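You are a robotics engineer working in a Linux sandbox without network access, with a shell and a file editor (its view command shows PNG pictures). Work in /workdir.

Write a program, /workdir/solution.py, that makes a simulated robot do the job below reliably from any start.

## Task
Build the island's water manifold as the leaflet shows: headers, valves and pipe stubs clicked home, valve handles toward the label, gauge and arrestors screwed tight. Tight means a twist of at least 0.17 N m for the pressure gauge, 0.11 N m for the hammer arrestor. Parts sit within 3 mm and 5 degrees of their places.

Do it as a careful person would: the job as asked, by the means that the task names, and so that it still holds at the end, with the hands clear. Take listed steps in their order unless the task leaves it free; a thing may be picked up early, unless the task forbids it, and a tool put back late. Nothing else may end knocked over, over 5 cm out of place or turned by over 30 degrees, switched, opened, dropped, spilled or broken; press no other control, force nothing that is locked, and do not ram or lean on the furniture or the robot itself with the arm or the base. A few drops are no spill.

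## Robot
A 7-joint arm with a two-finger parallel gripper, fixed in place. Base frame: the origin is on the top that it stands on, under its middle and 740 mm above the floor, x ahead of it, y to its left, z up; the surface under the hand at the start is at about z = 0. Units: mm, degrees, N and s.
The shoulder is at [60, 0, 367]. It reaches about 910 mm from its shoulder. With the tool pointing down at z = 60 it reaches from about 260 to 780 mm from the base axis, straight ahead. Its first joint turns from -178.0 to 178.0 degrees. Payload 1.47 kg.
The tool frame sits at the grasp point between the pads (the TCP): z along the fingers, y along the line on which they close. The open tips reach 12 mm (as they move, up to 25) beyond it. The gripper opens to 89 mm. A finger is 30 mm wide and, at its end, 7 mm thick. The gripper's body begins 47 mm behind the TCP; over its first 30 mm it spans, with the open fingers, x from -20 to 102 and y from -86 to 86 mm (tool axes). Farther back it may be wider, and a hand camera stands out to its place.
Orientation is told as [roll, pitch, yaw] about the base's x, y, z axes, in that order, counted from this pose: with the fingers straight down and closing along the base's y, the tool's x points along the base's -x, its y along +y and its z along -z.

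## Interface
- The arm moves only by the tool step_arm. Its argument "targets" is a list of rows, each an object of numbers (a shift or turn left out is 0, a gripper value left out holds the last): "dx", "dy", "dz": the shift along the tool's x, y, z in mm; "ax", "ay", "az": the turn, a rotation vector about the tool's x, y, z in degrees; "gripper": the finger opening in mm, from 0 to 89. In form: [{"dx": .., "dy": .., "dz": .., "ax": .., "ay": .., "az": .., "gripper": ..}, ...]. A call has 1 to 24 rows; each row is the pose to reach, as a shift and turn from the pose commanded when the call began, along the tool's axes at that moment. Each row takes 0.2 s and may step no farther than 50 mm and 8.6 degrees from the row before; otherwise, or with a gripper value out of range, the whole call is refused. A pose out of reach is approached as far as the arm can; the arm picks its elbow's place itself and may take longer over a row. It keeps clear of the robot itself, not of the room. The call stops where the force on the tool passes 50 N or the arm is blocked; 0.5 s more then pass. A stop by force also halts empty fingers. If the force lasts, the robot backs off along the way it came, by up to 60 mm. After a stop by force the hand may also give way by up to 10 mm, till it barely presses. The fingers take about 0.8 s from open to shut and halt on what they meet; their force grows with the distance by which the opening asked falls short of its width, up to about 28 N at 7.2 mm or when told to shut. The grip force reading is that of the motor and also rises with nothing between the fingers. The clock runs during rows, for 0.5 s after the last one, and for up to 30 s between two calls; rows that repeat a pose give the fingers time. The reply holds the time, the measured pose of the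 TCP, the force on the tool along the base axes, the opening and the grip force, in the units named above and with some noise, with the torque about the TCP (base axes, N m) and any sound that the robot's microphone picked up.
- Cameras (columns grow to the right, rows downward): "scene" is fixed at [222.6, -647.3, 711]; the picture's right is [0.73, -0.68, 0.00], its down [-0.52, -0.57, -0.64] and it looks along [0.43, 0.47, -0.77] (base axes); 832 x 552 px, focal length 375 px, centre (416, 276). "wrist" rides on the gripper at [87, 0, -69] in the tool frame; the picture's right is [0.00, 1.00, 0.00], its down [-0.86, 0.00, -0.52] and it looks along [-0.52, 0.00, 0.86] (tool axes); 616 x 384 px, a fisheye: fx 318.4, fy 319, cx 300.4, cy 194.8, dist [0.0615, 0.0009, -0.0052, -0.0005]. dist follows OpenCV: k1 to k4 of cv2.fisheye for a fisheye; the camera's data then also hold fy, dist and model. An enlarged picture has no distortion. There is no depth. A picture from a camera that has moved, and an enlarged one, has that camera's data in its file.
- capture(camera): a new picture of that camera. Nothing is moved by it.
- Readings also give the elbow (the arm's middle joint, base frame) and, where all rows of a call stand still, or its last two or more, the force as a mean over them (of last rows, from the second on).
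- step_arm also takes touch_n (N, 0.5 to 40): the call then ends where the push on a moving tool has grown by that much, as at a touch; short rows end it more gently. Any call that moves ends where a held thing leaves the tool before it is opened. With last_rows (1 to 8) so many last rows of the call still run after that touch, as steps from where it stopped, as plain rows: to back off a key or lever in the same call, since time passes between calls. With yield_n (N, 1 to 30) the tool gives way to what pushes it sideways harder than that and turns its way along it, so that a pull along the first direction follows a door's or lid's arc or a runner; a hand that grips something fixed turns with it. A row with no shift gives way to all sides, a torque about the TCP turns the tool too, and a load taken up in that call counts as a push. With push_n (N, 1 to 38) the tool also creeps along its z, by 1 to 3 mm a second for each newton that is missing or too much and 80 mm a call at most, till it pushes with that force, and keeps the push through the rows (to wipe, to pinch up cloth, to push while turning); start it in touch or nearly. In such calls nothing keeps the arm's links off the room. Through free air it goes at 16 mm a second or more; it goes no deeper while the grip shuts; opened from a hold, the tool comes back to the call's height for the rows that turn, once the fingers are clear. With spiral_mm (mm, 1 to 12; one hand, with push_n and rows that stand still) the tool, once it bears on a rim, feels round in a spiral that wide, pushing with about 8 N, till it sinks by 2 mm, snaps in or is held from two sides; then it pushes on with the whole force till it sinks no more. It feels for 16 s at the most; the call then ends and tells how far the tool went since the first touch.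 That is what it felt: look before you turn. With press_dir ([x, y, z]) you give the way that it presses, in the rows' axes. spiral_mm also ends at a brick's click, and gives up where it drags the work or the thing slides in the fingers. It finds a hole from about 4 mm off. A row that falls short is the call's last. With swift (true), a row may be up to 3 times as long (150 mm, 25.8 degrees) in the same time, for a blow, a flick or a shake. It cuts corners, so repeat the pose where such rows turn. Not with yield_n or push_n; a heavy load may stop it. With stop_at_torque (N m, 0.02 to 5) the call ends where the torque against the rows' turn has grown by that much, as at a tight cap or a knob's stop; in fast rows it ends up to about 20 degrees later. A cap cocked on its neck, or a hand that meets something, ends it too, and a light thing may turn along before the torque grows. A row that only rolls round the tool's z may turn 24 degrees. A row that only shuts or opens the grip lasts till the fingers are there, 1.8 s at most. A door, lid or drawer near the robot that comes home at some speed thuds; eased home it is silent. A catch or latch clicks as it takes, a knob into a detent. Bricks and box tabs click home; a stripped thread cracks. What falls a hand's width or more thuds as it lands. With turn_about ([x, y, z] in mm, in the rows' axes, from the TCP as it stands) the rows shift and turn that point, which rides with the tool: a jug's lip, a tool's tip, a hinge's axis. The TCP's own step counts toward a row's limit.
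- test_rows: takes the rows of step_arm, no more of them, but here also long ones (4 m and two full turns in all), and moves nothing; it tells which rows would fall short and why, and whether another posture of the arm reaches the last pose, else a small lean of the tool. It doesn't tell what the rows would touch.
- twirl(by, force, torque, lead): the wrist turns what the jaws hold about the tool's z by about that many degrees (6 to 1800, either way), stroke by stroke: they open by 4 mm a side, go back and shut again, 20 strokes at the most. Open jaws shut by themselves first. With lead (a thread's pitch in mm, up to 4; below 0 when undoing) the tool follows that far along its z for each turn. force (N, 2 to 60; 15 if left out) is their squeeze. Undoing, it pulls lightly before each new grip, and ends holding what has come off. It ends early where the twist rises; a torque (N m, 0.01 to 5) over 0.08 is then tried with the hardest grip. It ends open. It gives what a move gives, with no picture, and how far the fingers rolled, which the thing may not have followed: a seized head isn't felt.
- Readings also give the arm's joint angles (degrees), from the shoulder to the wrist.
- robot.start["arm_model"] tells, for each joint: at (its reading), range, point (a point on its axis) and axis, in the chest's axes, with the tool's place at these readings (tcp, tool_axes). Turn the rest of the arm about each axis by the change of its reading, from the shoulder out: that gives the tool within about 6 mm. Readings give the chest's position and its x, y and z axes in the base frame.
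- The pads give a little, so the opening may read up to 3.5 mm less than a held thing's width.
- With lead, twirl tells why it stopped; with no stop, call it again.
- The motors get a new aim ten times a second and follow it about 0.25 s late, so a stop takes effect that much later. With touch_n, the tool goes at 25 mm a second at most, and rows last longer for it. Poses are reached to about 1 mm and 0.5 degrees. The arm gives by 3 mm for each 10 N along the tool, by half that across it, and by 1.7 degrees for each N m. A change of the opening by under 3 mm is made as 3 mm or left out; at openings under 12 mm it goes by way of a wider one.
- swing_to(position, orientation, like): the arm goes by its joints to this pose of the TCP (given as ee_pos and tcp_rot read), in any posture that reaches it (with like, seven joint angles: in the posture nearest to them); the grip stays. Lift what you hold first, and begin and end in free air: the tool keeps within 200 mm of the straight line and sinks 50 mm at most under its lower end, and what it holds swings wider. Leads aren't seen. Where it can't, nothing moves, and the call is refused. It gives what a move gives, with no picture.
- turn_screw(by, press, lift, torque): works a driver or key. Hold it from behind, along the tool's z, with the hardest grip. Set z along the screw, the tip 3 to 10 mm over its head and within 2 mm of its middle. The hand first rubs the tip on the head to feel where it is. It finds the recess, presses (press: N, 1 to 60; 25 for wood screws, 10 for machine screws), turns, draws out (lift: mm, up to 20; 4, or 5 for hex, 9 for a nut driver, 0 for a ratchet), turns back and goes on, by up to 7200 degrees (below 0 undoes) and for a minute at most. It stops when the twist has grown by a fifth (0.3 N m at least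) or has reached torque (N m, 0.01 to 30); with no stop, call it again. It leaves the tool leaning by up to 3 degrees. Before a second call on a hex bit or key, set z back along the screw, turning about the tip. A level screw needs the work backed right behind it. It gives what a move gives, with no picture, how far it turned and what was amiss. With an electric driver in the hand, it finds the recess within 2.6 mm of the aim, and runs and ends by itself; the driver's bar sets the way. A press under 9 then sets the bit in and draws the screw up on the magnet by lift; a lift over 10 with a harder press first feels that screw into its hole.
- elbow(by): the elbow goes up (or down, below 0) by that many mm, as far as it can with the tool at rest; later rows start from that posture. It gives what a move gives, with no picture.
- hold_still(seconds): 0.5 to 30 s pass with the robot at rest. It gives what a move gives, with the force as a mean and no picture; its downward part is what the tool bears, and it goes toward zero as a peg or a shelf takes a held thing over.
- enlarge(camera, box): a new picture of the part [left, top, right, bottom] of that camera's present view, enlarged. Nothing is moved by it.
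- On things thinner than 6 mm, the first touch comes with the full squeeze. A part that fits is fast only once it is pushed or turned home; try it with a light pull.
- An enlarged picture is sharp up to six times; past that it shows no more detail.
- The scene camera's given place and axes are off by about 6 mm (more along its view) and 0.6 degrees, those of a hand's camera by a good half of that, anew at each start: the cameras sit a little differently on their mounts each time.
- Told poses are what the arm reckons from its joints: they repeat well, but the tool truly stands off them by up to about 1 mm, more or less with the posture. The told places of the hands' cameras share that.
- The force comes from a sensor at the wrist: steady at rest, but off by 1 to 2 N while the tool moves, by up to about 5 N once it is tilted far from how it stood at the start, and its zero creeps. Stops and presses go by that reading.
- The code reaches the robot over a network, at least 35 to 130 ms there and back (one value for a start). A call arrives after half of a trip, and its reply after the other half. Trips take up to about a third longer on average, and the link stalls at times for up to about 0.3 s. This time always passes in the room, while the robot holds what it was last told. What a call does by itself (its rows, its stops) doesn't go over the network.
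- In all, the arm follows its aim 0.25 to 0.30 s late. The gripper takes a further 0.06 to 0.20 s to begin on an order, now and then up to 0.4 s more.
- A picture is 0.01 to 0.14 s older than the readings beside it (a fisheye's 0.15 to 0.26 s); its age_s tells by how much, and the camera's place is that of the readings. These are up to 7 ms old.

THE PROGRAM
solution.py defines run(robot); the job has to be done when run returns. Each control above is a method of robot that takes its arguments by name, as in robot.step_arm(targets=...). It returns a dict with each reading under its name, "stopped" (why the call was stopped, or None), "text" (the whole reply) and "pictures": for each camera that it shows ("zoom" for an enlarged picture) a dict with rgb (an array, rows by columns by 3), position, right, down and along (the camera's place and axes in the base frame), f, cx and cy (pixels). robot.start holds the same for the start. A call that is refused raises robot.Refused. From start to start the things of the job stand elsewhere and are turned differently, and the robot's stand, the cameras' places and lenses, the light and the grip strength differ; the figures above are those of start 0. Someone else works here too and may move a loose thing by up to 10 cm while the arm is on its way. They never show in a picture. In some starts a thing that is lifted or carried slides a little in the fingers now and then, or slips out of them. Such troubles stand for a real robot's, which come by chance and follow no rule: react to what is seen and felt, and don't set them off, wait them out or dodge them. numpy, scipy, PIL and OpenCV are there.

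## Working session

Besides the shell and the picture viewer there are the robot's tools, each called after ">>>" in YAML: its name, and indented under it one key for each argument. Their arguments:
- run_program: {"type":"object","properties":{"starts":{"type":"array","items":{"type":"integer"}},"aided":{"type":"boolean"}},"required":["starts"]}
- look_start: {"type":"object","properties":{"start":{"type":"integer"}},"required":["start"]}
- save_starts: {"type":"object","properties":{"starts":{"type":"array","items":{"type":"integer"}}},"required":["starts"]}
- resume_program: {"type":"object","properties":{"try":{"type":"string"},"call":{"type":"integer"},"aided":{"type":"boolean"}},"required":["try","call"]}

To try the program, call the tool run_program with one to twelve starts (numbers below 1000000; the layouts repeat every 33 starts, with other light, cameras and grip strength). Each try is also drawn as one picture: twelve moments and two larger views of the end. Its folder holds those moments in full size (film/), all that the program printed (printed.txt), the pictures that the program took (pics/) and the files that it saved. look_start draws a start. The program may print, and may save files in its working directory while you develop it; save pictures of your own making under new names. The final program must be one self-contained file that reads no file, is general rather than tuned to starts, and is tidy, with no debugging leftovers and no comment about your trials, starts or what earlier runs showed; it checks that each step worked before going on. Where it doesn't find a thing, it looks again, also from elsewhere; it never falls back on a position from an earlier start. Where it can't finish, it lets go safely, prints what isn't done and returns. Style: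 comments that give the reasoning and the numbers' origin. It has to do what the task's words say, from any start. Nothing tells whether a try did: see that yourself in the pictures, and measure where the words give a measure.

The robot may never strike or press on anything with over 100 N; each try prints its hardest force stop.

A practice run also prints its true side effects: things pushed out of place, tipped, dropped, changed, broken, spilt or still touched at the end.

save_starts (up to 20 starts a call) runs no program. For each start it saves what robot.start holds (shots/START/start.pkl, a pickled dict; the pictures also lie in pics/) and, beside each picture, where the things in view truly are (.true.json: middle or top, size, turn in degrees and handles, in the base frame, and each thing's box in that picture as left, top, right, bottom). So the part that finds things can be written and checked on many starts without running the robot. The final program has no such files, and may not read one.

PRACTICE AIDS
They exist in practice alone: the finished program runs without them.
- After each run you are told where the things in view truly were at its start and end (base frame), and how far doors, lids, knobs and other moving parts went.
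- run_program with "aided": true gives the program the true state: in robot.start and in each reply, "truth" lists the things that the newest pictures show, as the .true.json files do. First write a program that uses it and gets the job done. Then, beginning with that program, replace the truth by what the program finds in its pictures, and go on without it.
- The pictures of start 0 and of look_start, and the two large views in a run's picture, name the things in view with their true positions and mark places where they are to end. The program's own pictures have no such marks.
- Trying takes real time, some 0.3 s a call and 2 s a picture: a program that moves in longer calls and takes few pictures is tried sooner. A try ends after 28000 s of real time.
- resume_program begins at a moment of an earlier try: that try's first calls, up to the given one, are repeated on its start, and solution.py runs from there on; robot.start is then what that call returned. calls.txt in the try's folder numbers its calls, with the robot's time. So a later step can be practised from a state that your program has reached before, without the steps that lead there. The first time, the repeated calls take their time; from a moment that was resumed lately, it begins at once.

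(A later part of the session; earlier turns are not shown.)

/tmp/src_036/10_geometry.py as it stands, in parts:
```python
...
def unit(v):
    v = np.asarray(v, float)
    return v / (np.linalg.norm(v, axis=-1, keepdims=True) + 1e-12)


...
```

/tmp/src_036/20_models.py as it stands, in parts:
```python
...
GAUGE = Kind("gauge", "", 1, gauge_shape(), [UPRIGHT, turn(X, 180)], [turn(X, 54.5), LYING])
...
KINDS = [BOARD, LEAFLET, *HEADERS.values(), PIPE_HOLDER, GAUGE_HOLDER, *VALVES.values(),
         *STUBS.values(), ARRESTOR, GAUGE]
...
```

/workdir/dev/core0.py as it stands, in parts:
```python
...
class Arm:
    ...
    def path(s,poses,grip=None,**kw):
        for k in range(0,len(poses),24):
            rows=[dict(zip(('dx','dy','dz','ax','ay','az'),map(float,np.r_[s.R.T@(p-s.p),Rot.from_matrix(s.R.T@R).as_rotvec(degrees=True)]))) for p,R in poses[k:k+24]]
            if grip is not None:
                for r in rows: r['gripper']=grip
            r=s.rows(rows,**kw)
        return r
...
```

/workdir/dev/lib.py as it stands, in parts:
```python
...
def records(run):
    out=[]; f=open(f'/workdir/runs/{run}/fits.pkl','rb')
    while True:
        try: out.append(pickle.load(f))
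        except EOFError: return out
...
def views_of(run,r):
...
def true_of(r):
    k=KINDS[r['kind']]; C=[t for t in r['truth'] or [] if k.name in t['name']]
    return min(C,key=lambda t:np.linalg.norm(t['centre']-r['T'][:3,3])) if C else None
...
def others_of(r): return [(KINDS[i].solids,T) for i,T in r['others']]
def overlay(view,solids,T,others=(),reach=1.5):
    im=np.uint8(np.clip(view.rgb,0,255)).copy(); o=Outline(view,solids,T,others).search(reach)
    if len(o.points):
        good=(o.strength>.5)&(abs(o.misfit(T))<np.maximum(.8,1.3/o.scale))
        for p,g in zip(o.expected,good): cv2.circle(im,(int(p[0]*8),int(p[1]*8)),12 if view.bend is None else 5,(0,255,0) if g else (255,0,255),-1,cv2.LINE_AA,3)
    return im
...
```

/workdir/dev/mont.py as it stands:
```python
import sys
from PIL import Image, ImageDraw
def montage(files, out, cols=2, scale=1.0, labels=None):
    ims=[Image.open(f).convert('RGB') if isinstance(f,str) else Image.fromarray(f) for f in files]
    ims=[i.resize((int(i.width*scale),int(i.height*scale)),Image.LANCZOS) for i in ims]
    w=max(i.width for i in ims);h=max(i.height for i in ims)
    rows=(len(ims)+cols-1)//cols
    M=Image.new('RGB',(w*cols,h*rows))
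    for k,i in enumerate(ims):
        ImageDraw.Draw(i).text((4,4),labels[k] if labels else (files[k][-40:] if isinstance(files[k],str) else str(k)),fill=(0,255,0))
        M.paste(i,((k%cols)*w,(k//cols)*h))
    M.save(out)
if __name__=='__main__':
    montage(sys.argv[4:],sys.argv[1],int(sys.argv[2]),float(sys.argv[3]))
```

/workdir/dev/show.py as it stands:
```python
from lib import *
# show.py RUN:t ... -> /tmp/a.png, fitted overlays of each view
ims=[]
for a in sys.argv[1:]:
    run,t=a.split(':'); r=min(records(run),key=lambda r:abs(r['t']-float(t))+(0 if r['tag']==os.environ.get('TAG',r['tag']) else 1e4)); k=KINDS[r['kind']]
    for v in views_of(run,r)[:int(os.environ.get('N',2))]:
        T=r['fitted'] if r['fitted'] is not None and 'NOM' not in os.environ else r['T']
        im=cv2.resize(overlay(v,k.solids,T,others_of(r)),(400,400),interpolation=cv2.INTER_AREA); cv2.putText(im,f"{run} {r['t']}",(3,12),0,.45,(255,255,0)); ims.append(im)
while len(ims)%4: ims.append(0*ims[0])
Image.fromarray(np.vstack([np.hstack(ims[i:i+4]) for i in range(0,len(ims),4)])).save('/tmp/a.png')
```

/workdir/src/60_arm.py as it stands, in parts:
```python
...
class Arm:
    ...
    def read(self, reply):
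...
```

```bash
cd /workdir && export OMP_NUM_THREADS=1 OPENBLAS_NUM_THREADS=1 && r=037_start54; N=2 dev/py dev/show.py $r:1770.4 $r:1771.8 $r:1825.7 $r:1908.2 $r:1909.6 $r:1962.4 $r:1972.6 $r:1841.6 $r:997.8 && echo ok; awk '$1>1776 && $1<1812' runs/$r/trace.txt | cut -c1-190
```

```text
ok
1777.90 step_arm 5 {'touch_n': 6} [312.  192.1 225.7] e [-0.2 -0.2  0.3] F [ 0.  -0.1 -0.5] M [-4. -5.  1.] w 15.70 q [ 40 -10   8 145 -18  60 -42] 
1779.00 hold_still   [312.1 192.  225.6] e [-0.1 -0.3  0.2] F [ 0.1 -0.  -0.5] M [-4. -2.  0.] w 15.70 q [ 40 -10   8 145 -18  60 -42] 
1780.10 step_arm 2 {'touch_n': 6} [312.2 192.4 221. ] e [0.  0.1 0.6] F [ 0.2  0.  -0.2] M [-2. -3.  0.] w 15.70 q [ 40  -9   8 145 -18  59 -42] 
1782.90 step_arm 16 {'touch_n': 5} [312.1 192.8 211.6] e [-0.1  0.5 10.2] F [-0.2  0.1 -0.1] M [-7. -9.  2.] w 15.70 q [ 40  -8   8 146 -19  58 -41] {'stopped': 'stopped in row 11: the force
1784.00 step_arm 2  [312.1 192.6 211.7] e [0.  0.2 2.3] F [-0.5  0.4  3.9] M [-3.  4.  0.] w 15.70 q [ 40  -8   8 146 -19  58 -41] 
1785.00 step_arm 2  [312.  192.6 211.6] e [1.  1.2 2.1] F [-0.5  0.1  8. ] M [-4.  1.  1.] w 15.70 q [ 40  -8   8 146 -19  57 -41] 
1785.90 step_arm 1  [312.  192.8 211.5] e [0.1 0.5 1.1] F [-1.  -0.1 10.5] M [-13.   0.   2.] w 15.70 q [ 40  -8   8 146 -19  58 -41] 
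1786.70 step_arm 1  [311.7 192.9 211.5] e [-0.1  0.7  1.7] F [-0.3 -0.4 12.6] M [-14.  -1.   1.] w 15.70 q [ 40  -8   8 146 -19  57 -40] 
1787.60 step_arm 1  [311.6 192.9 211.5] e [-0.1  0.  -0. ] F [-0.6 -0.5 12.8] M [-12.  -2.   3.] w 15.70 q [ 40  -8   8 146 -19  57 -40] 
1788.80 step_arm 3  [311.5 192.5 211.5] e [1.9 1.7 2.2] F [ 0.7  0.8 16. ] M [ -2. -11.   2.] w 15.70 q [ 40  -9   8 146 -19  57 -40] 
1790.00 step_arm 2  [311.4 192.7 211.4] e [0.  0.7 2. ] F [-0.1 -0.3 20.8] M [-11.  -8.   2.] w 15.70 q [ 40  -8   8 146 -19  57 -40] 
1790.90 step_arm 1  [311.9 192.5 211.4] e [ 0.5 -0.   0.8] F [-1.  -0.1 23.2] M [-12.  -4.   3.] w 15.70 q [ 40  -8   8 146 -19  57 -40] 
1791.80 step_arm 1  [312.  192.5 211.4] e [ 0.7 -0.   0.8] F [-1.   0.1 23. ] M [-16.  -6.   3.] w 15.70 q [ 40  -8   8 146 -19  57 -40] 
1793.40 step_arm 5  [312.1 192.5 211.3] e [-1.1 -2.9 -5.9] F [-0.1 -0.1  8.1] M [ -3. -15.   3.] w 15.70 q [ 40  -8   8 146 -19  58 -40] 
1794.50 step_arm 2  [312.2 192.7 211.3] e [-0.6 -0.9 -2.4] F [ 0.6 -0.6  4.3] M [ -2. -20.   3.] w 15.70 q [ 40  -8   8 146 -19  58 -40] 
1796.00 step_arm 1  [312.  192.6 211.3] e [-0.2 -0.1  0. ] F [-0.2 -0.1 -0.1] M [-2. -7.  1.] w 21.60 q [ 40  -8   8 146 -19  58 -40] 
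1797.60 step_arm 5 {'touch_n': 12} [311.1 191.8 229. ] e [-1.3 -0.9 -2.3] F [ 0.  -0.1 -0.5] M [-3. -5.  1.] w 21.60 q [ 40 -11   8 145 -18  61 -42] 
1800.30 step_arm 4 {'touch_n': 12} [312.2 192.3 279.2] e [0.5 0.4 0.2] F [ 0.2 -0.6 -0.9] M [ 1. -3.  0.] w 21.60 q [ 40 -16   8 141 -16  70 -45] 
1802.30 swing_to   [311.3 185.7 276.1] e [ 0.1  0.1 -0.1] F [ 0.1 -0.1 -0.3] M [-3. -5.  1.] w 21.60 q [ 37 -20   6 145 -10  65   2] 
1804.00 swing_to   [312.6 180.5 275.3] e [ 0.1  0.  -0.2] F [-0.5  0.1 -0.6] M [ -5. -13.   2.] w 21.60 q [ 34 -24   5 148  -4  60  47] 
1805.80 swing_to   [316.4 175.7 277.4] e [ 0.2 -0.2  0.5] F [-0.1  0.  -0.4] M [-1. -7.  1.] w 21.60 q [ 34 -28   0 152   0  56  94] 
1807.10 step_arm 1  [316.5 175.5 277.3] e [ 0.3 -0.4  0.4] F [-0.1  0.  -0.3] M [-5. -6.  1.] w 0.00 q [ 34 -28   0 152   0  56  94] 
1809.50 step_arm 9 {'touch_n': 6} [316.1 175.2 232.6] e [-0.1 -0.7 -0.3] F [ 0.   0.  -0.2] M [-1. -5.  1.] w 0.00 q [ 33 -24   1 156   1  47  94] 
1810.70 hold_still   [316.1 175.2 232.9] e [-0.1 -0.7  0. ] F [ 0.2 -0.2 -0.3] M [ 1. -3.  1.] w 0.00 q [ 33 -24   1 156   1  47  94] 
```

View /tmp/a.png

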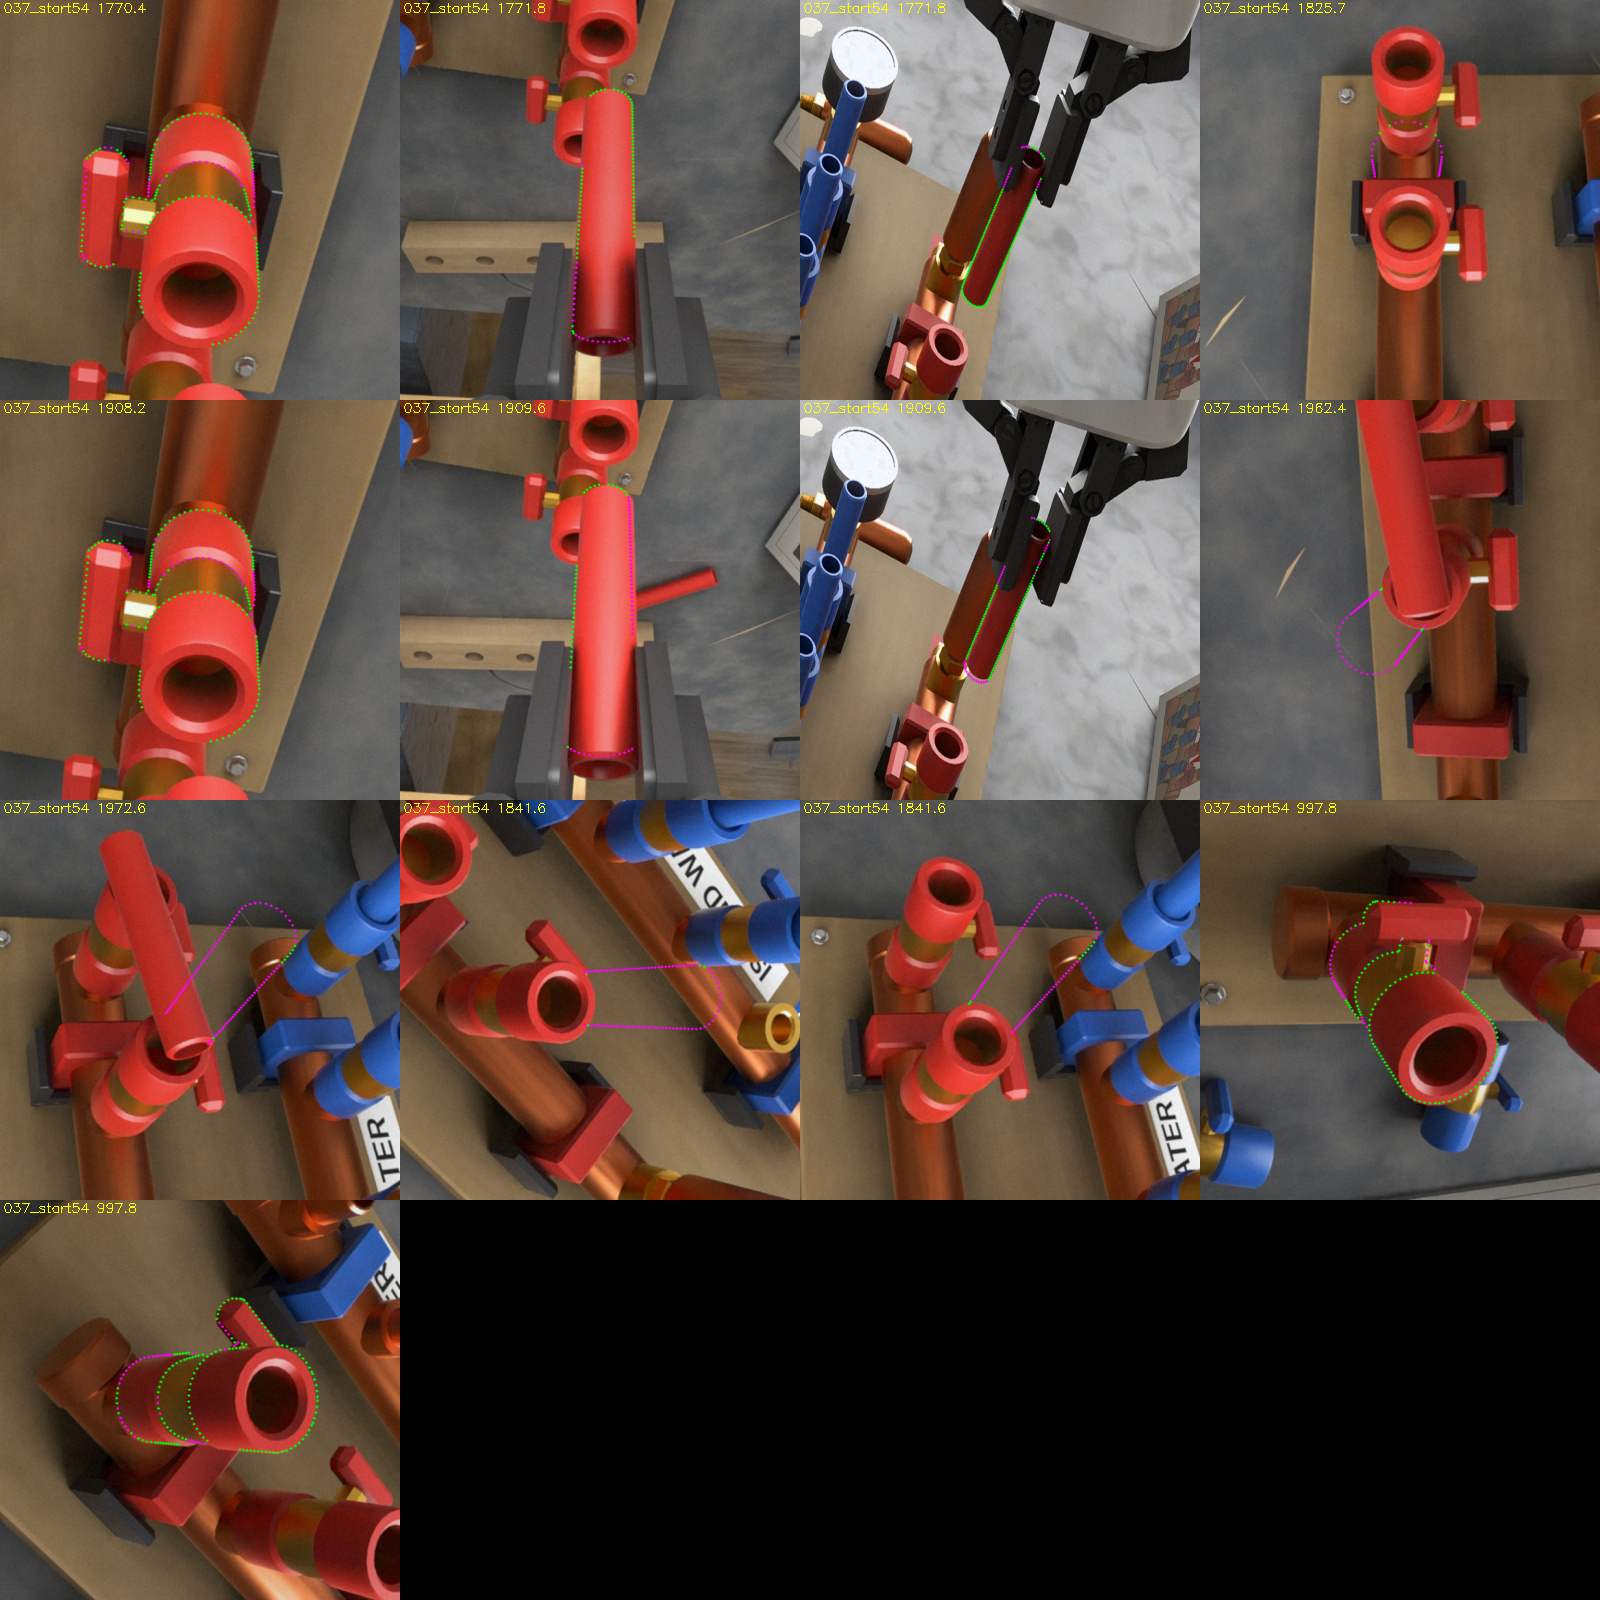

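```bash
cd /workdir && export OMP_NUM_THREADS=1 OPENBLAS_NUM_THREADS=1 && cat > /tmp/s1.py <<'E'
import re,glob,numpy as np,collections
D=collections.defaultdict(list)
for f in sorted(glob.glob('/workdir/runs/03[4-9]_*/log.txt')+glob.glob('/workdir/runs/04*_*/log.txt')):
    L=open(f).read().split('\n'); last=None
    for i,l in enumerate(L):
        m=re.match(r'  insert (?:\w+ )?(\w+) of \d+ \[(.*?)\] F \[(.*?)\] \[(.*?)\] d=\[(.*?)\]',l)
        if m:
            v=lambda s:np.array(s.split(),float)
            nxt=next(x for x in L[i+1:] if not x.startswith('   !'))
            p=re.match(r'  pushed d=\[(.*?)\] r=\[.*?\] \[(.*?)\] (\d)',nxt)
            D[m[1]].append((f.split('/')[-2],v(m[4])[2],v(m[5])[2],v(m[3])[2],p and v(p[1])[2],p and v(p[2])[2],p and int(p[3])))
for k,R in D.items():
    ok=[r for r in R if r[4] is not None]; no=[r for r in R if r[4] is None]
    print('==',k,len(ok),'in;',len(no),'rim')
    print(' rim heights',sorted(round(r[2],1) for r in no))
    for s in (0,1):
        a=np.array([r[4] for r in ok if r[6]==s])
        if len(a): print(' snap',s,len(a),'final height pct',np.percentile(a,[0,5,25,50,75,95,100]).round(1))
    print(' highest',[(r[0][1:3]+'/'+r[0][9:],r[1],r[2],r[3],r[4],r[5],r[6]) for r in sorted(ok,key=lambda r:-r[4])[:6]].__repr__().replace('np.float64','').replace('(','').replace(')',''))
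E
dev/py /tmp/s1.py; grep -v candidate runs/037_start54/log.txt | grep "^scene\|^calib\|hold blue stub\|insert blue stub" | cut -c1-150
```

```text
== header 42 in; 0 rim
 rim heights []
 snap 0 18 final height pct [0.5 0.7 1.1 1.4 1.6 1.7 1.8]
 snap 1 24 final height pct [-0.1  0.   0.2  0.4  0.7  1.   1.2]
 highest ['36/16', 12.8, 12.8, 0.4, 1.8, 25.9, 0, '34/1', 12.9, 12.9, 0.6, 1.7, 20.3, 0, '34/4', 13.8, 13.8, 0.4, 1.7, 25.1, 0, '36/16', 13.0, 13.0, 0.4, 1.7, 27.7, 0, '37/53', 13.8, 13.8, -0.1, 1.6, 23.7, 0, '37/54', 12.7, 12.7, -0.1, 1.6, 23.0, 0]
== arrestor 40 in; 0 rim
 rim heights []
 snap 0 40 final height pct [-0.7 -0.3  0.3  0.8  1.2  1.7  2.1]
 highest ['35/8', 2.1, 2.0, 13.5, 2.1, 7.0, 0, '37/53', 5.3, 1.9, 11.5, 1.9, 8.0, 0, '34/17', 5.4, 1.7, 13.2, 1.7, 10.2, 0, '34/4', 4.9, 1.6, 12.1, 1.6, 9.0, 0, '35/10', 6.1, 1.6, 10.6, 1.6, 7.1, 0, '35/2', 1.6, 1.5, 10.0, 1.6, 5.9, 0]
== gauge 21 in; 25 rim
 rim heights [np.float64(6.9), np.float64(7.1), np.float64(7.1), np.float64(7.1), np.float64(7.2), np.float64(7.2), np.float64(7.3), np.float64(7.3), np.float64(7.3), np.float64(7.3), np.float64(7.3), np.float64(7.4), np.float64(7.4), np.float64(7.4), np.float64(7.9), np.float64(8.7), np.float64(8.8), np.float64(8.8), np.float64(8.9), np.float64(9.1), np.float64(9.2), np.float64(9.4), np.float64(9.4), np.float64(9.4), np.float64(9.6)]
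 snap 0 21 final height pct [-2.   0.7  1.2  1.5  1.9  3.4  3.7]
 highest ['37/53', 7.7, 3.6, 14.2, 3.7, 6.7, 0, '36/18', 3.5, 3.3, 12.3, 3.4, 8.1, 0, '37/55', 3.0, 2.9, 14.1, 3.0, 7.0, 0, '35/11', 7.5, 2.8, 14.4, 2.8, 7.1, 0, '34/12', 7.4, 2.5, 10.6, 2.6, 7.2, 0, '34/9', 1.9, 1.8, 15.2, 1.9, 7.1, 0]
== valve 106 in; 3 rim
 rim heights [np.float64(20.8), np.float64(20.9), np.float64(21.4)]
 snap 0 66 final height pct [0.  3.  4.2 4.8 5.4 6.2 6.7]
 snap 1 40 final height pct [-0.4 -0.3  0.3  1.1  1.7  2.6  2.9]
 highest ['34/3', 13.9, 13.9, -0.4, 6.7, 23.5, 0, '36/16', 14.4, 14.4, 0.4, 6.5, 22.2, 0, '34/17', 15.3, 15.3, 0.2, 6.3, 21.7, 0, '35/2', 14.3, 14.3, 0.5, 6.2, 20.8, 0, '35/8', 14.1, 14.1, 2.4, 6.2, 21.7, 0, '37/47', 13.9, 13.9, 0.7, 6.2, 21.3, 0]
== stub 105 in; 2 rim
 rim heights [np.float64(19.3), np.float64(24.6)]
 snap 0 24 final height pct [ 0.6  0.9  1.   1.4  1.6 12.5 14. ]
 snap 1 81 final height pct [-0.6 -0.1  0.2  0.4  0.6  1.4  2.1]
 highest ['37/54', 14.2, 14.1, 13.3, 14.0, 23.5, 0, '37/54', 12.9, 12.8, 12.7, 12.8, 23.5, 0, '37/54', 19.3, 11.2, 11.7, 10.9, 22.9, 0, '34/1', 3.7, 3.7, 0.1, 2.1, 18.2, 1, '36/18', 4.3, 4.3, -0.4, 2.0, 23.2, 0, '35/8', 4.0, 4.0, 0.1, 1.9, 24.0, 0]
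calibrated 0.71 [2.3 2.4 1. ] [4.3 0.3 0.8] [255.7 241.3  17.6]
calibrated 0.82 [1.  1.8 0.1] [2.3 0.8 1. ] [256.  240.4  17.6]
scene 0.55 [  1.8 -20.7 -27. ] [25.2  0.8  7.4]
  hold blue stub still 146.39 0.71 d=[ 1.5 -0.8 -0.4] r=[-0.6 -0.4  0. ]
  hold blue stub slid 162.88 0.77 d=[ 1.7 -3.2 -5.8] r=[-3.  -0.8  0. ]
  insert blue stub of 20 [0. 0.] F [ 0.2 -0.2  0.1] [-0.1 -0.2  4. ] d=[-0.1 -0.2  4. ] r=[ 0.1 -0.  -0.1] tilt 19.64
  hold blue stub still 137.39 0.66 d=[ 0.8 -0.2  0.5] r=[-0.1 -0.2  0. ]
  hold blue stub slid 143.18 0.69 d=[1.1 0.5 1.2] r=[-1.4  0.5  0. ]
  insert blue stub of 20 [0. 0.] F [ 0.5 -0.   0.2] [0.1 0.3 3.9] d=[0.1 0.3 3.9] r=[-0.2 -0.  -0.2] tilt 19.99
  hold blue stub still 100.51 0.62 d=[0.3 0.  0.3] r=[-0.1 -0.3 -0. ]
  hold blue stub slid 104.51 0.61 d=[-0.2  0.1  0.6] r=[-0.4 -2.   0. ]
  insert blue stub of 20 [0. 0.] F [ 1.1 -0.9  0.5] [ 0.4 -0.3 17.4] d=[-3.   0.8  4.5] r=[-0.3 -0.2 -0.2] tilt 35.14
```

```bash
cd /workdir && export OMP_NUM_THREADS=1 OPENBLAS_NUM_THREADS=1 && grep "^scene" runs/03[4-7]*/log.txt | sed 's/runs.//; s/.log.txt:scene//' | cut -c1-80; for r in runs/03[4-7]*; do n=$(grep -c "insert gauge" $r/log.txt); if [ $n -gt 1 ]; then echo "== $r"; grep "hold gauge\|insert gauge" $r/log.txt | cut -c1-150 | sed 's/r=\[[^]]*\]//'; fi; done | head -60; TAG=scene N=3 dev/py dev/show.py 037_start54:60 && echo ok
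```

```text
034_start1 0.92 [-6.8  3.8  6.9] [-1.8  3.3  3.2]
034_start12 0.96 [-2.  -4.2 17.3] [-3.4 -0.5 -4.8]
034_start17 0.89 [-1.7 -1.6 -1. ] [1.8 4.9 2.6]
034_start3 0.98 [-1.5  3.4 -5.3] [-0.4 -0.6  4.1]
034_start4 0.98 [ 0.3  1.6 -2.1] [-1.9 -1.9 -0.3]
034_start9 0.83 [  1.9 -12.3  17. ] [ 4.9 -3.2 -2.1]
035_start1 0.92 [-6.8  3.8  6.8] [-1.8  3.3  3.3]
035_start10 0.98 [-2.5  7.3 -2. ] [-0.4  0.9  1.2]
035_start11 0.94 [ 4.  -6.9 10.5] [-3.7  5.3 -2.7]
035_start2 0.82 [-2.1 -0.8  6.2] [ 1.7 -1.2  1.3]
035_start6 0.96 [2.1 0.8 2.5] [-3.8  1.7 -0.5]
035_start8 0.96 [7.4 0.  3.2] [ 4.5  0.9 -2.8]
036_start15 0.93 [-5.6  1.2 -2.1] [-0.3  3.6 -8.5]
036_start16 0.79 [-4.4 -1.3  3.7] [ 1.8 -2.6  2.2]
036_start18 0.93 [ 4.  -4.  11.6] [ 0.6 -3.1 -6.3]
037_start46 0.92 [0.2 2.9 9. ] [-2.2 -2.7 -0.5]
037_start47 0.96 [ 1.2 -3.8 -5.1] [-1.6 -1.6 -2.1]
037_start52 0.98 [ 0.6 13.5 12. ] [ 3.   1.1 -0.3]
037_start53 0.97 [2.1 4.7 2. ] [0.9 3.1 4.4]
037_start54 0.55 [  1.8 -20.7 -27. ] [25.2  0.8  7.4]
037_start55 0.88 [-3.5 -6.1  7.5] [-3.7 -2.7 -0.1]
== runs/034_start1
  hold gauge still 132.75 0.93 d=[-0.4  0.2  0.2] 
  hold gauge still 79.06 0.45 d=[-0.   0.2 -0.4] 
  hold gauge slid 102.65 0.44 d=[-4.5 -2.4  2.6] 
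  insert gauge of 8 [0. 0.] F [ 1.6  1.2 11.9] [-0.3  0.5  7.3] d=[-0.3  0.5  7.1]  tilt 49.88
  insert gauge of 8 [2.3 0. ] F [ 1.4 -0.1 11.9] [ 3.  -0.4  7.6] d=[ 3.1 -0.3  7.4]  tilt 49.88
  insert gauge of 8 [-1.1  2. ] F [ 2.   0.5 11.9] [-0.9  1.2  7.4] d=[-0.9  1.2  7.3]  tilt 49.88
  insert gauge of 8 [-1.2 -2. ] F [ 1.6  1.2 11.9] [-1.  -1.9  7.3] d=[-1.  -1.9  7.2]  tilt 49.88
  insert gauge of 8 [1.2 2. ] F [ 1.4 -0.4 14.8] [1.  2.2 7.4] d=[1.2 2.3 7.1]  tilt 49.88
  insert gauge of 8 [-2.3  0. ] F [ 1.1  1.  12.2] [-1.9 -0.2  7.5] d=[-1.9 -0.2  7.3]  tilt 49.88
  insert gauge of 8 [ 1.2 -2. ] F [ 1.3  0.9 11.7] [ 1.9 -1.8  7.2] d=[ 1.9 -1.9  7.1]  tilt 49.88
  hold gauge still 84.28 0.48 d=[0.3 0.4 0. ] 
  hold gauge slid 95.48 0.42 d=[-4.4 -2.2  3.1] 
  insert gauge of 8 [0. 0.] F [ 1.7  0.9 14.8] [-0.   0.5  7.6] d=[0.1 0.5 7.4]  tilt 49.96
  insert gauge of 8 [2.3 0. ] F [ 1.6  0.8 11.1] [2.6 0.8 7.1] d=[2.6 0.7 6.9]  tilt 49.96
  insert gauge of 8 [-1.1  2. ] F [ 1.3  1.2 11.6] [-0.5  2.7  7.5] d=[-0.5  2.7  7.4]  tilt 49.96
  insert gauge of 8 [-1.2 -2. ] F [ 1.2  1.  11.9] [-0.5 -2.5  7.3] d=[-0.4 -2.5  7.2]  tilt 49.96
  insert gauge of 8 [1.2 2. ] F [ 0.7 -0.4 11.7] [1.2 2.  7.4] d=[1.1 2.  7.3]  tilt 49.96
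  insert gauge of 8 [-2.3  0. ] F [ 1.5  0.7 11.2] [-1.2  0.1  7.4] d=[-1.3  0.1  7.3]  tilt 49.96
  insert gauge of 8 [ 1.2 -2. ] F [ 1.3  1.1 14.9] [ 0.9 -2.5  7.4] d=[ 0.8 -2.3  7.3]  tilt 49.96
  hold gauge still 90.16 0.48 d=[ 0.1 -0.3 -0.1] 
  hold gauge slid 144.66 0.56 d=[ 2.6 -3.7  1.5] 
  hold gauge still 71.33 0.42 d=[-0.4 -1.  -0.8] 
  hold gauge slid 112.09 0.65 d=[-0.4 -1.6 -8.3] 
  hold gauge still 128.96 0.61 d=[-0.4  0.2  0.3] 
  hold gauge slid 137.45 0.63 d=[ 1.7  1.8 -0.5] 
  insert gauge of 8 [0. 0.] F [ 0.7  0.9 12.1] [ 0.5 -0.3  5.4] d=[ 0.3 -0.9  1.8]  tilt 65.83
== runs/034_start12
  hold gauge still 124.56 0.83 d=[-0.8  0.9  0.2] 
  hold gauge still 105.90 0.48 d=[-1.5 -0.6 -1.5] 
  hold gauge slid 135.16 0.58 d=[-4.7 -1.8 -1.7] 
  insert gauge of 8 [0. 0.] F [ 0.5 -0.3 14.7] [-0.2  0.2  8.9] d=[-0.2  0.4  8.7]  tilt 48.94
  insert gauge of 8 [2.3 0. ] F [2.3 1.4 9.8] [ 2.2 -0.2  8.9] d=[3.  0.9 7.9]  tilt 48.94
  insert gauge of 8 [-1.1  2. ] F [ 0.6 -0.5 14.6] [-1.7  2.   9. ] d=[-1.5  2.3  8.8]  tilt 48.94
  insert gauge of 8 [-1.2 -2. ] F [ 0.6  0.  14.7] [-1.4 -1.7  9.1] d=[-1.3 -1.4  8.9]  tilt 48.94
  insert gauge of 8 [1.2 2. ] F [ 3.1 -2.6 10.6] [2.9 1.9 7.4] d=[2.9 1.6 2.5]  tilt 48.94
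== runs/035_start11
  hold gauge still 96.73 0.53 d=[-0.7 -0.1  0.8] 
  hold gauge slid 133.06 0.70 d=[ 2.1 -2.2  2. ] 
  insert gauge of 8 [0. 0.] F [ 1.8  0.8 10.8] [ 0.3 -0.2  8.9] d=[ 0.1 -0.3  8.8]  tilt 36.99
  insert gauge of 8 [2.3 0. ] F [ 1.4 -0.7 14.4] [ 2.6 -0.1  7.5] d=[ 2.2 -0.9  2.8]  tilt 36.99
== runs/037_start55
  hold gauge still 100.86 0.63 d=[ 0.2 -0.6  1.6] 
  hold gauge slid 144.36 0.87 d=[ 1.1 -2.2  2.3] 
  insert gauge of 8 [0. 0.] F [ 1.3 -0.7 13. ] [ 0.  -0.5  9.5] d=[-0.1 -0.3  9.4]  tilt 36.88
  insert gauge of 8 [2.3 0. ] F [ 0.6  0.  13.5] [ 2.6 -0.2  9.4] d=[ 2.5 -0.4  9.2]  tilt 36.88
  insert gauge of 8 [-1.1  2. ] F [ 0.5 -0.2 13.6] [-1.2  2.3  9.7] d=[-1.3  2.2  9.6]  tilt 36.88
  insert gauge of 8 [-1.2 -2. ] F [ 0.9  0.2 13.4] [-0.9 -2.6  9.3] d=[-0.9 -2.6  9.1]  tilt 36.88
  insert gauge of 8 [1.2 2. ] F [ 0.4  0.  13.5] [2.1 2.1 9.5] d=[1.9 2.1 9.4]  tilt 36.88
  insert gauge of 8 [-2.3  0. ] F [-1.1 -1.9 13.3] [-2.1 -0.1  9.5] d=[-2.1 -0.   9.4]  tilt 36.88
  insert gauge of 8 [ 1.2 -2. ] F [ 1.3  0.  14.1] [ 1.9 -3.   3. ] d=[ 2.  -3.   2.9]  tilt 36.88
ok
```

View /tmp/a.png

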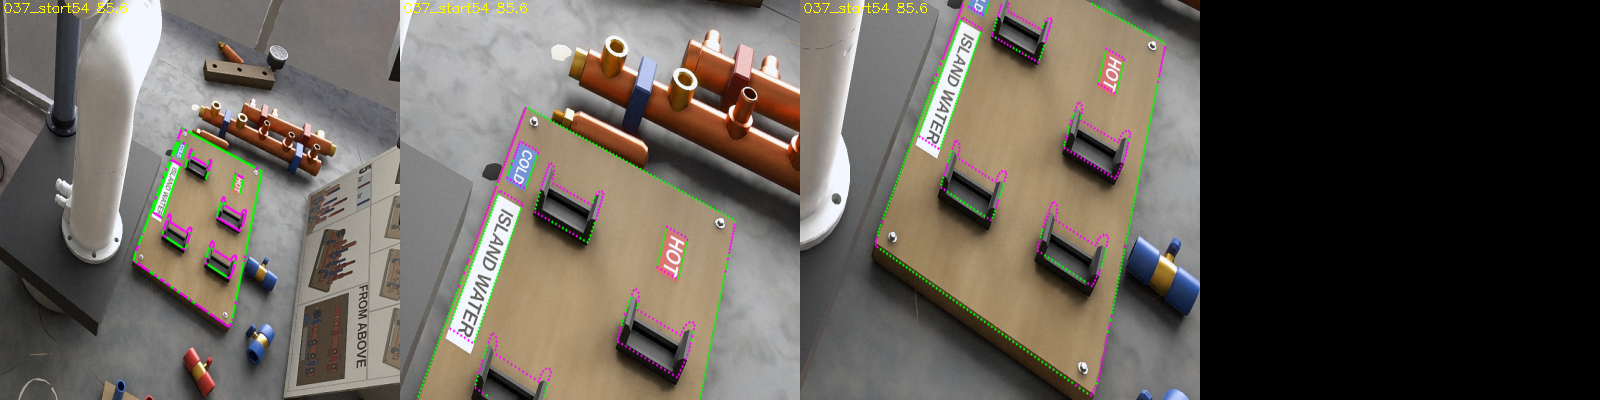

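```bash
cd /workdir && export OMP_NUM_THREADS=1 OPENBLAS_NUM_THREADS=1 && cat > /tmp/g1.py <<'E'
from lib import *
ims=[]
for run in ('037_start55','035_start11','037_start46','036_start18'):
    r=[r for r in records(run) if r['tag']=='hold' and KINDS[r['kind']] is GAUGE][-1]
    V=views_of(run,r); t=true_of(r)
    print(run,r['t'],'fit-nom',(r['fitted']-r['T'])[:3,3],'true-nom',t and np.array(t['centre'])-r['T'][:3,3],'drift',r['drift'])
    for v in V:
        ims.append(cv2.resize(overlay(v,GAUGE.solids,r['T'],others_of(r)),(400,400),interpolation=cv2.INTER_AREA))
Image.fromarray(np.vstack([np.hstack(ims[i:i+4]) for i in range(0,len(ims),4)])).save('/tmp/a.png')
for run in sorted(glob.glob('runs/03[4-6]*')):
    run=run[5:]
    if not os.path.exists(f'runs/{run}/fits.pkl'): continue
    for r in records(run):
        if r['tag']=='hold' and KINDS[r['kind']] is GAUGE and len(r['views'])==2 and r['fitted'] is not None:
            t=true_of(r); v=views_of(run,r)[0]; los=unit(r['T'][:3,3]-v.eye)
            if t: e=r['fitted'][:3,3]-r['drift']-t['centre']; print(run,'nom err',r['T'][:3,3]-r['drift']-t['centre'],'fit err',e,'along los',round(e@los,1))
E
dev/py /tmp/g1.py
```

```text
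037_start55 397.6 fit-nom [ 1.3 -2.8  2.2] true-nom None drift [-0.1 -0.6  0. ]
035_start11 325.4 fit-nom [ 1.9 -2.6  2. ] true-nom [-0.2  0.9 -0.1] drift [ 0.3 -1.9 -0.1]
037_start46 327.9 fit-nom [0.4 0.  0.6] true-nom None drift [ 1.1 -0.6 -0. ]
036_start18 613.3 fit-nom [ 0.1 -0.5 -1.1] true-nom [-0.8 -0.  -4.6] drift [ 2.9 -0.4  0.1]
034_start1 nom err [-0.1  0.5  0.1] fit err [-0.3  0.6  0.2] along los -0.4
034_start1 nom err [11.2  6.1  0.7] fit err [11.2  6.3  0.6] along los -12.9
034_start1 nom err [11.3  6.3 -0.1] fit err [11.5  6.5 -0.1] along los -13.2
034_start1 nom err [-6.7 11.   1.7] fit err [-4.   7.3  3.2] along los -8.3
034_start1 nom err [ 0.2  1.8 12.3] fit err [-0.2  0.3  3.9] along los -3.8
034_start1 nom err [-0.1 -0.5  1.5] fit err [-0.3 -0.4  1.7] along los 0.9
034_start12 nom err [-0.6 -0.8  0.2] fit err [-1.  -0.4  0.3] along los -0.8
034_start12 nom err [3.6 3.1 3.1] fit err [2.6 2.7 2.1] along los -3.7
034_start17 nom err [0.2 0.7 0.5] fit err [-0.1  0.9  0.8] along los 0.3
034_start3 nom err [ 0.3  1.8 -0. ] fit err [0.3 1.8 0.1] along los 0.8
034_start4 nom err [-0.4  0.3 -0.1] fit err [-0.4  0.5 -0.1] along los 0.5
034_start9 nom err [-1.4  0.6  0.6] fit err [-1.3  0.2  0.7] along los 1.0
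035_start1 nom err [-0.4  0.1  1.2] fit err [-0.9 -0.1  1. ] along los 0.8
035_start10 nom err [0.  0.2 0.4] fit err [0.2 0.1 0.8] along los -0.5
035_start11 nom err [-0.1  1.   0.2] fit err [ 1.8 -1.6  2.2] along los -2.9
035_start2 nom err [-2.2 -1.2 -0.9] fit err [-0.   2.8  0.3] along los -2.1
035_start6 nom err [ 0.2 -0.1  0.5] fit err [-0.4  0.1  0.6] along los 0.3
035_start8 nom err [-1.  -0.2 -0.1] fit err [-0.6 -0.4  0.3] along los 0.2
036_start15 nom err [ 0.5 -0.4  0.4] fit err [ 0.5 -0.2  0.6] along los -0.7
036_start16 nom err [-0.1  1.3 -0.1] fit err [0.3 1.3 0.2] along los -1.0
036_start18 nom err [-2.1  0.5  4.5] fit err [-2.  -0.   3.4] along los 0.9
```

View /tmp/a.png

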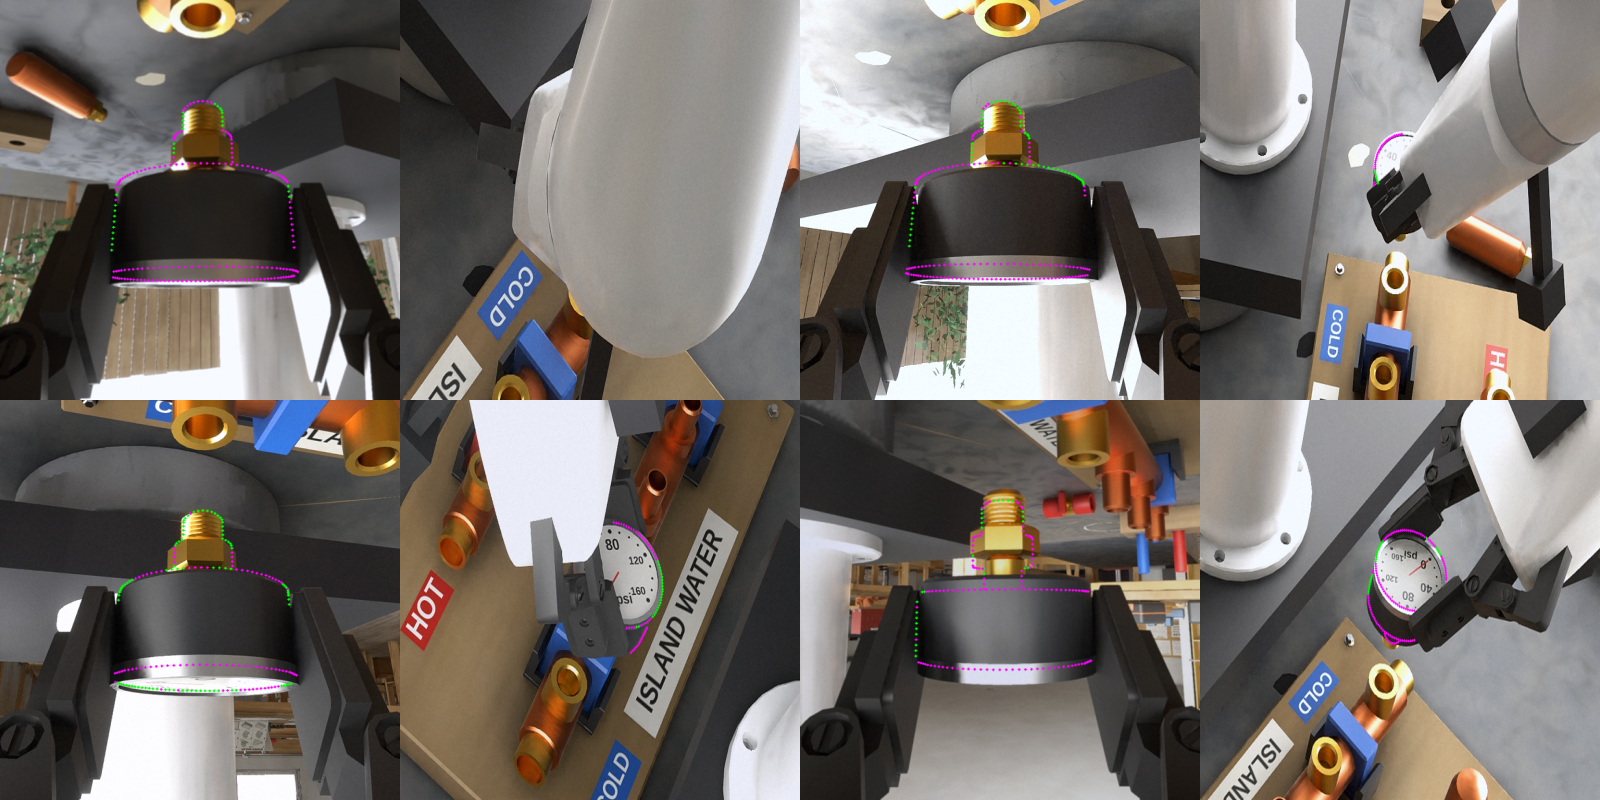

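```bash
cd /workdir && export OMP_NUM_THREADS=1 OPENBLAS_NUM_THREADS=1 && cat > /tmp/s2.py <<'E'
import re,glob,numpy as np
# valve pushes: sequences whose first sample is ~19 over lowest (=T-5) with small force
H=[]
for f in sorted(glob.glob('/workdir/runs/03[4-7]_*/fits.txt')):
    P=[(float(m[1].split()[2]),float(m[2])) for m in re.finditer(r'push \[(.*?)\] over lowest (\S+)',open(f).read())]
    i=0
    while i<len(P):
        if 18.3<P[i][1]<20.6 and P[i][0]<4 and i and -2.5<P[i-1][1]<0.1 and abs(P[i][1]-P[i-1][1]-20.5)<.2:
            j=i
            while j+1<len(P) and P[j+1][1]<P[j][1]+.6 and P[j+1][0]>P[j][0]-4: j+=1
            S=np.array(P[i:j+1]); 
            if S[:,0].max()>13: H.append([S[np.argmax(S[:,0]>F),1]-5 for F in (4,9,13)])
            i=j
        i+=1
H=np.array(H); print(len(H)); print(np.percentile(H,[0,5,50,95,99,100],axis=0).round(1))
E
dev/py /tmp/s2.py
```

```text
46
[[ 0.7  0.6  0.5]
 [10.6  4.7  3.8]
 [11.5  6.   5.4]
 [12.8  9.3  7.7]
 [13.4 12.1  8. ]
 [13.6 12.3  8.1]]
```

```bash
cd /workdir && awk '/DONE blue stub t 1723/{p=1} /plan red stub/{p=0} p' runs/037_start54/log.txt | cut -c1-120; grep "confirm red stub\|confirm pipe holder" runs/037_start54/fits.txt | cut -c1-130 | head -48 | tail -36
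```

```text
DONE blue stub t 1723.60 cpu 296.91
lost sight of red stub [ 360.9 -147.2   48. ]
SETBACK red stub something is no longer where it was t 1731.00
red stub candidate [ 354.6 -149.5   48. ] [ 0. -0.  1.] 0.54 0.42
red stub candidate [ 354.2 -149.2   40. ] [-0. -0.  1.] 0.57 0.61
red stub candidate [282.6 185.6  25.9] [-0.3 -1.  -0. ] 0.25 0.08
found red stub 1 of 1 [ 354. -149.   40.]
  confirm red stub [ 351.3 -149.6   48. ] 0.71 0.66 d=[ 2.8  0.1 -0. ] r=[-0.   0.  -0.1]
  confirm red stub [ 255.7 -166.6   48. ] 0.91 0.65 d=[-0.4  0.4 -0. ] r=[ 0.1  0.  -7.4]
  confirm pipe holder [ 303.6 -158.3    0.1] 1.00 0.72 d=[-0.6  0.7 -0. ] r=[-0.   0.1  0.3]
  confirm red stub [ 354.1 -149.5   48. ] 1.00 0.50 d=[6.9 2.3 0. ] r=[ 0.1 -0.   0.8]
  confirm red stub [ 255.3 -166.2   48. ] 0.74 0.66 d=[-2.9 -0.4  0. ] r=[-0.1 -0.1  1.1]
  confirm pipe holder [ 303.  -157.5    0. ] 1.00 0.91 d=[ 0.2 -0.5  0.1] r=[-0.   0.1 -0.1]
  confirm red stub [ 360.9 -147.2   48. ] 0.11 0.66 d=[ 3.8  2.8 -0. ] r=[-0.  0. -0.]
  confirm red stub [ 252.5 -166.6   48. ] 0.85 0.66 d=[ 1.3 -0.  -0. ] r=[0.1 0.1 1.8]
  confirm pipe holder [ 303.2 -158.1    0.1] 1.00 0.95 d=[ 0.4  0.  -0. ] r=[ 0. -0.  0.]
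  confirm red stub [ 253.7 -166.6   48. ] 0.73 0.66 d=[2.5 0.7 0. ] r=[-0.1 -0.   4.5]
  confirm pipe holder [ 303.6 -158.     0.1] 0.99 0.94 d=[-0.   0.3  0. ] r=[ 0.1 -0.3 -0. ]
  confirm red stub [ 256.3 -166.    48. ] 1.00 0.66 d=[-2.  -0.3  0. ] r=[ 0.1 -0.  -0. ]
  confirm red stub [ 354.2 -149.2   40. ] 0.94 0.59 d=[1.2 0.8 0. ] r=[ 0.1  0.  -0.9]
  confirm red stub [ 254.3 -166.3   48. ] 0.98 0.66 d=[ 0.7  0.  -0. ] r=[0.1 0.  0.5]
  confirm red stub [ 254.9 -166.3   47.9] 0.99 0.66 d=[-0.6  0.1 -0.1] r=[ 0.  -0.   1.3]
  confirm pipe holder [ 303.6 -157.8    0.1] 1.00 0.73 d=[ 0.6 -1.8 -0.1] r=[-0.1  0.1  0.1]
  confirm pipe holder [ 304.2 -159.6    0. ] 1.00 0.99 d=[-0.7  1.4  0.1] r=[ 0.1  0.2 -0.1]
  confirm red stub [ 355.4 -148.3   40. ] 1.00 0.59 d=[-2.6 -1.   0. ] r=[-0.2 -0.  -0. ]
  confirm red stub [423.3 -49.2   7.8] 0.98 1.00 d=[-1.6  0.9  0.1] r=[-0.4  0.2 -0.2]
  confirm red stub [ 352.8 -149.3   40. ] 1.00 0.59 d=[-8.   0.4  0.1] r=[ 0.1 -0.   1.2]
  confirm pipe holder [ 303.5 -158.2    0.1] 1.00 0.96 d=[-0.1  0.4 -0. ] r=[ 0. -0. -0.]
  confirm red stub [ 344.9 -148.9   40.1] 0.09 0.59 d=[-4.9  0.6 -0.1] r=[-0.1  0.   0. ]
  confirm red stub [421.6 -48.3   7.9] 0.97 1.00 d=[-0.1  0.4  0. ] r=[134.6 119.5  -0.6]
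  confirm red stub [ 344.9 -148.9   40.1] 0.98 0.59 d=[ 0.7  2.3 -0. ] r=[-0.  -0.  -2.9]
  confirm red stub [ 345.5 -146.6   40.1] 0.65 0.59 d=[0.1 0.  0. ] r=[-0.   0.  -1.7]
  confirm pipe holder [ 303.3 -157.8    0.1] 0.99 0.74 d=[ 0.9 -1.6 -0.1] r=[-0.1 -0.1  0.1]
  confirm red stub [421.5 -47.9   8. ] 1.00 1.00 d=[ 1.7 -1.1  0. ] r=[ 0.2 -0.2  0.2]
  confirm pipe holder [ 304.2 -159.5    0. ] 1.00 0.44 d=[-1.  1. -0.] r=[ 0.1 -0.  -0.2]
  confirm red stub [423.2 -49.    8. ] 0.99 1.00 d=[-1.7  0.6 -0. ] r=[134.4 119.7   0.1]
  confirm red stub [327.3 100.1  66.1] 0.02 0.82 d=[ 0.2  0.3 -0.1] r=[-0.5  1.1 -0. ]
  confirm pipe holder [ 303.2 -158.4    0. ] 1.00 0.46 d=[ 2.  -1.1 -0. ] r=[-0.   0.1  0.2]
  confirm red stub [421.6 -48.5   8. ] 1.00 1.00 d=[ 1.3 -0.7  0. ] r=[134.6 119.5  -0. ]
  confirm pipe holder [ 305.1 -159.5    0. ] 0.98 0.61 d=[ 0.1 -0.4  0. ] r=[ 0.   0.1 -0. ]
  confirm red stub [422.8 -49.2   8. ] 1.00 1.00 d=[ 0.1 -0.5 -0.1] r=[ 0.1 -0.1  0.4]
  confirm pipe holder [ 305.3 -159.9    0. ] 1.00 1.00 d=[-0.6  1.6  0. ] r=[-0.5 -0.2  0. ]
  confirm red stub [422.9 -49.6   7.9] 1.00 1.00 d=[-0.6  1.8  0.1] r=[-134.2 -119.9   -0.2]
```

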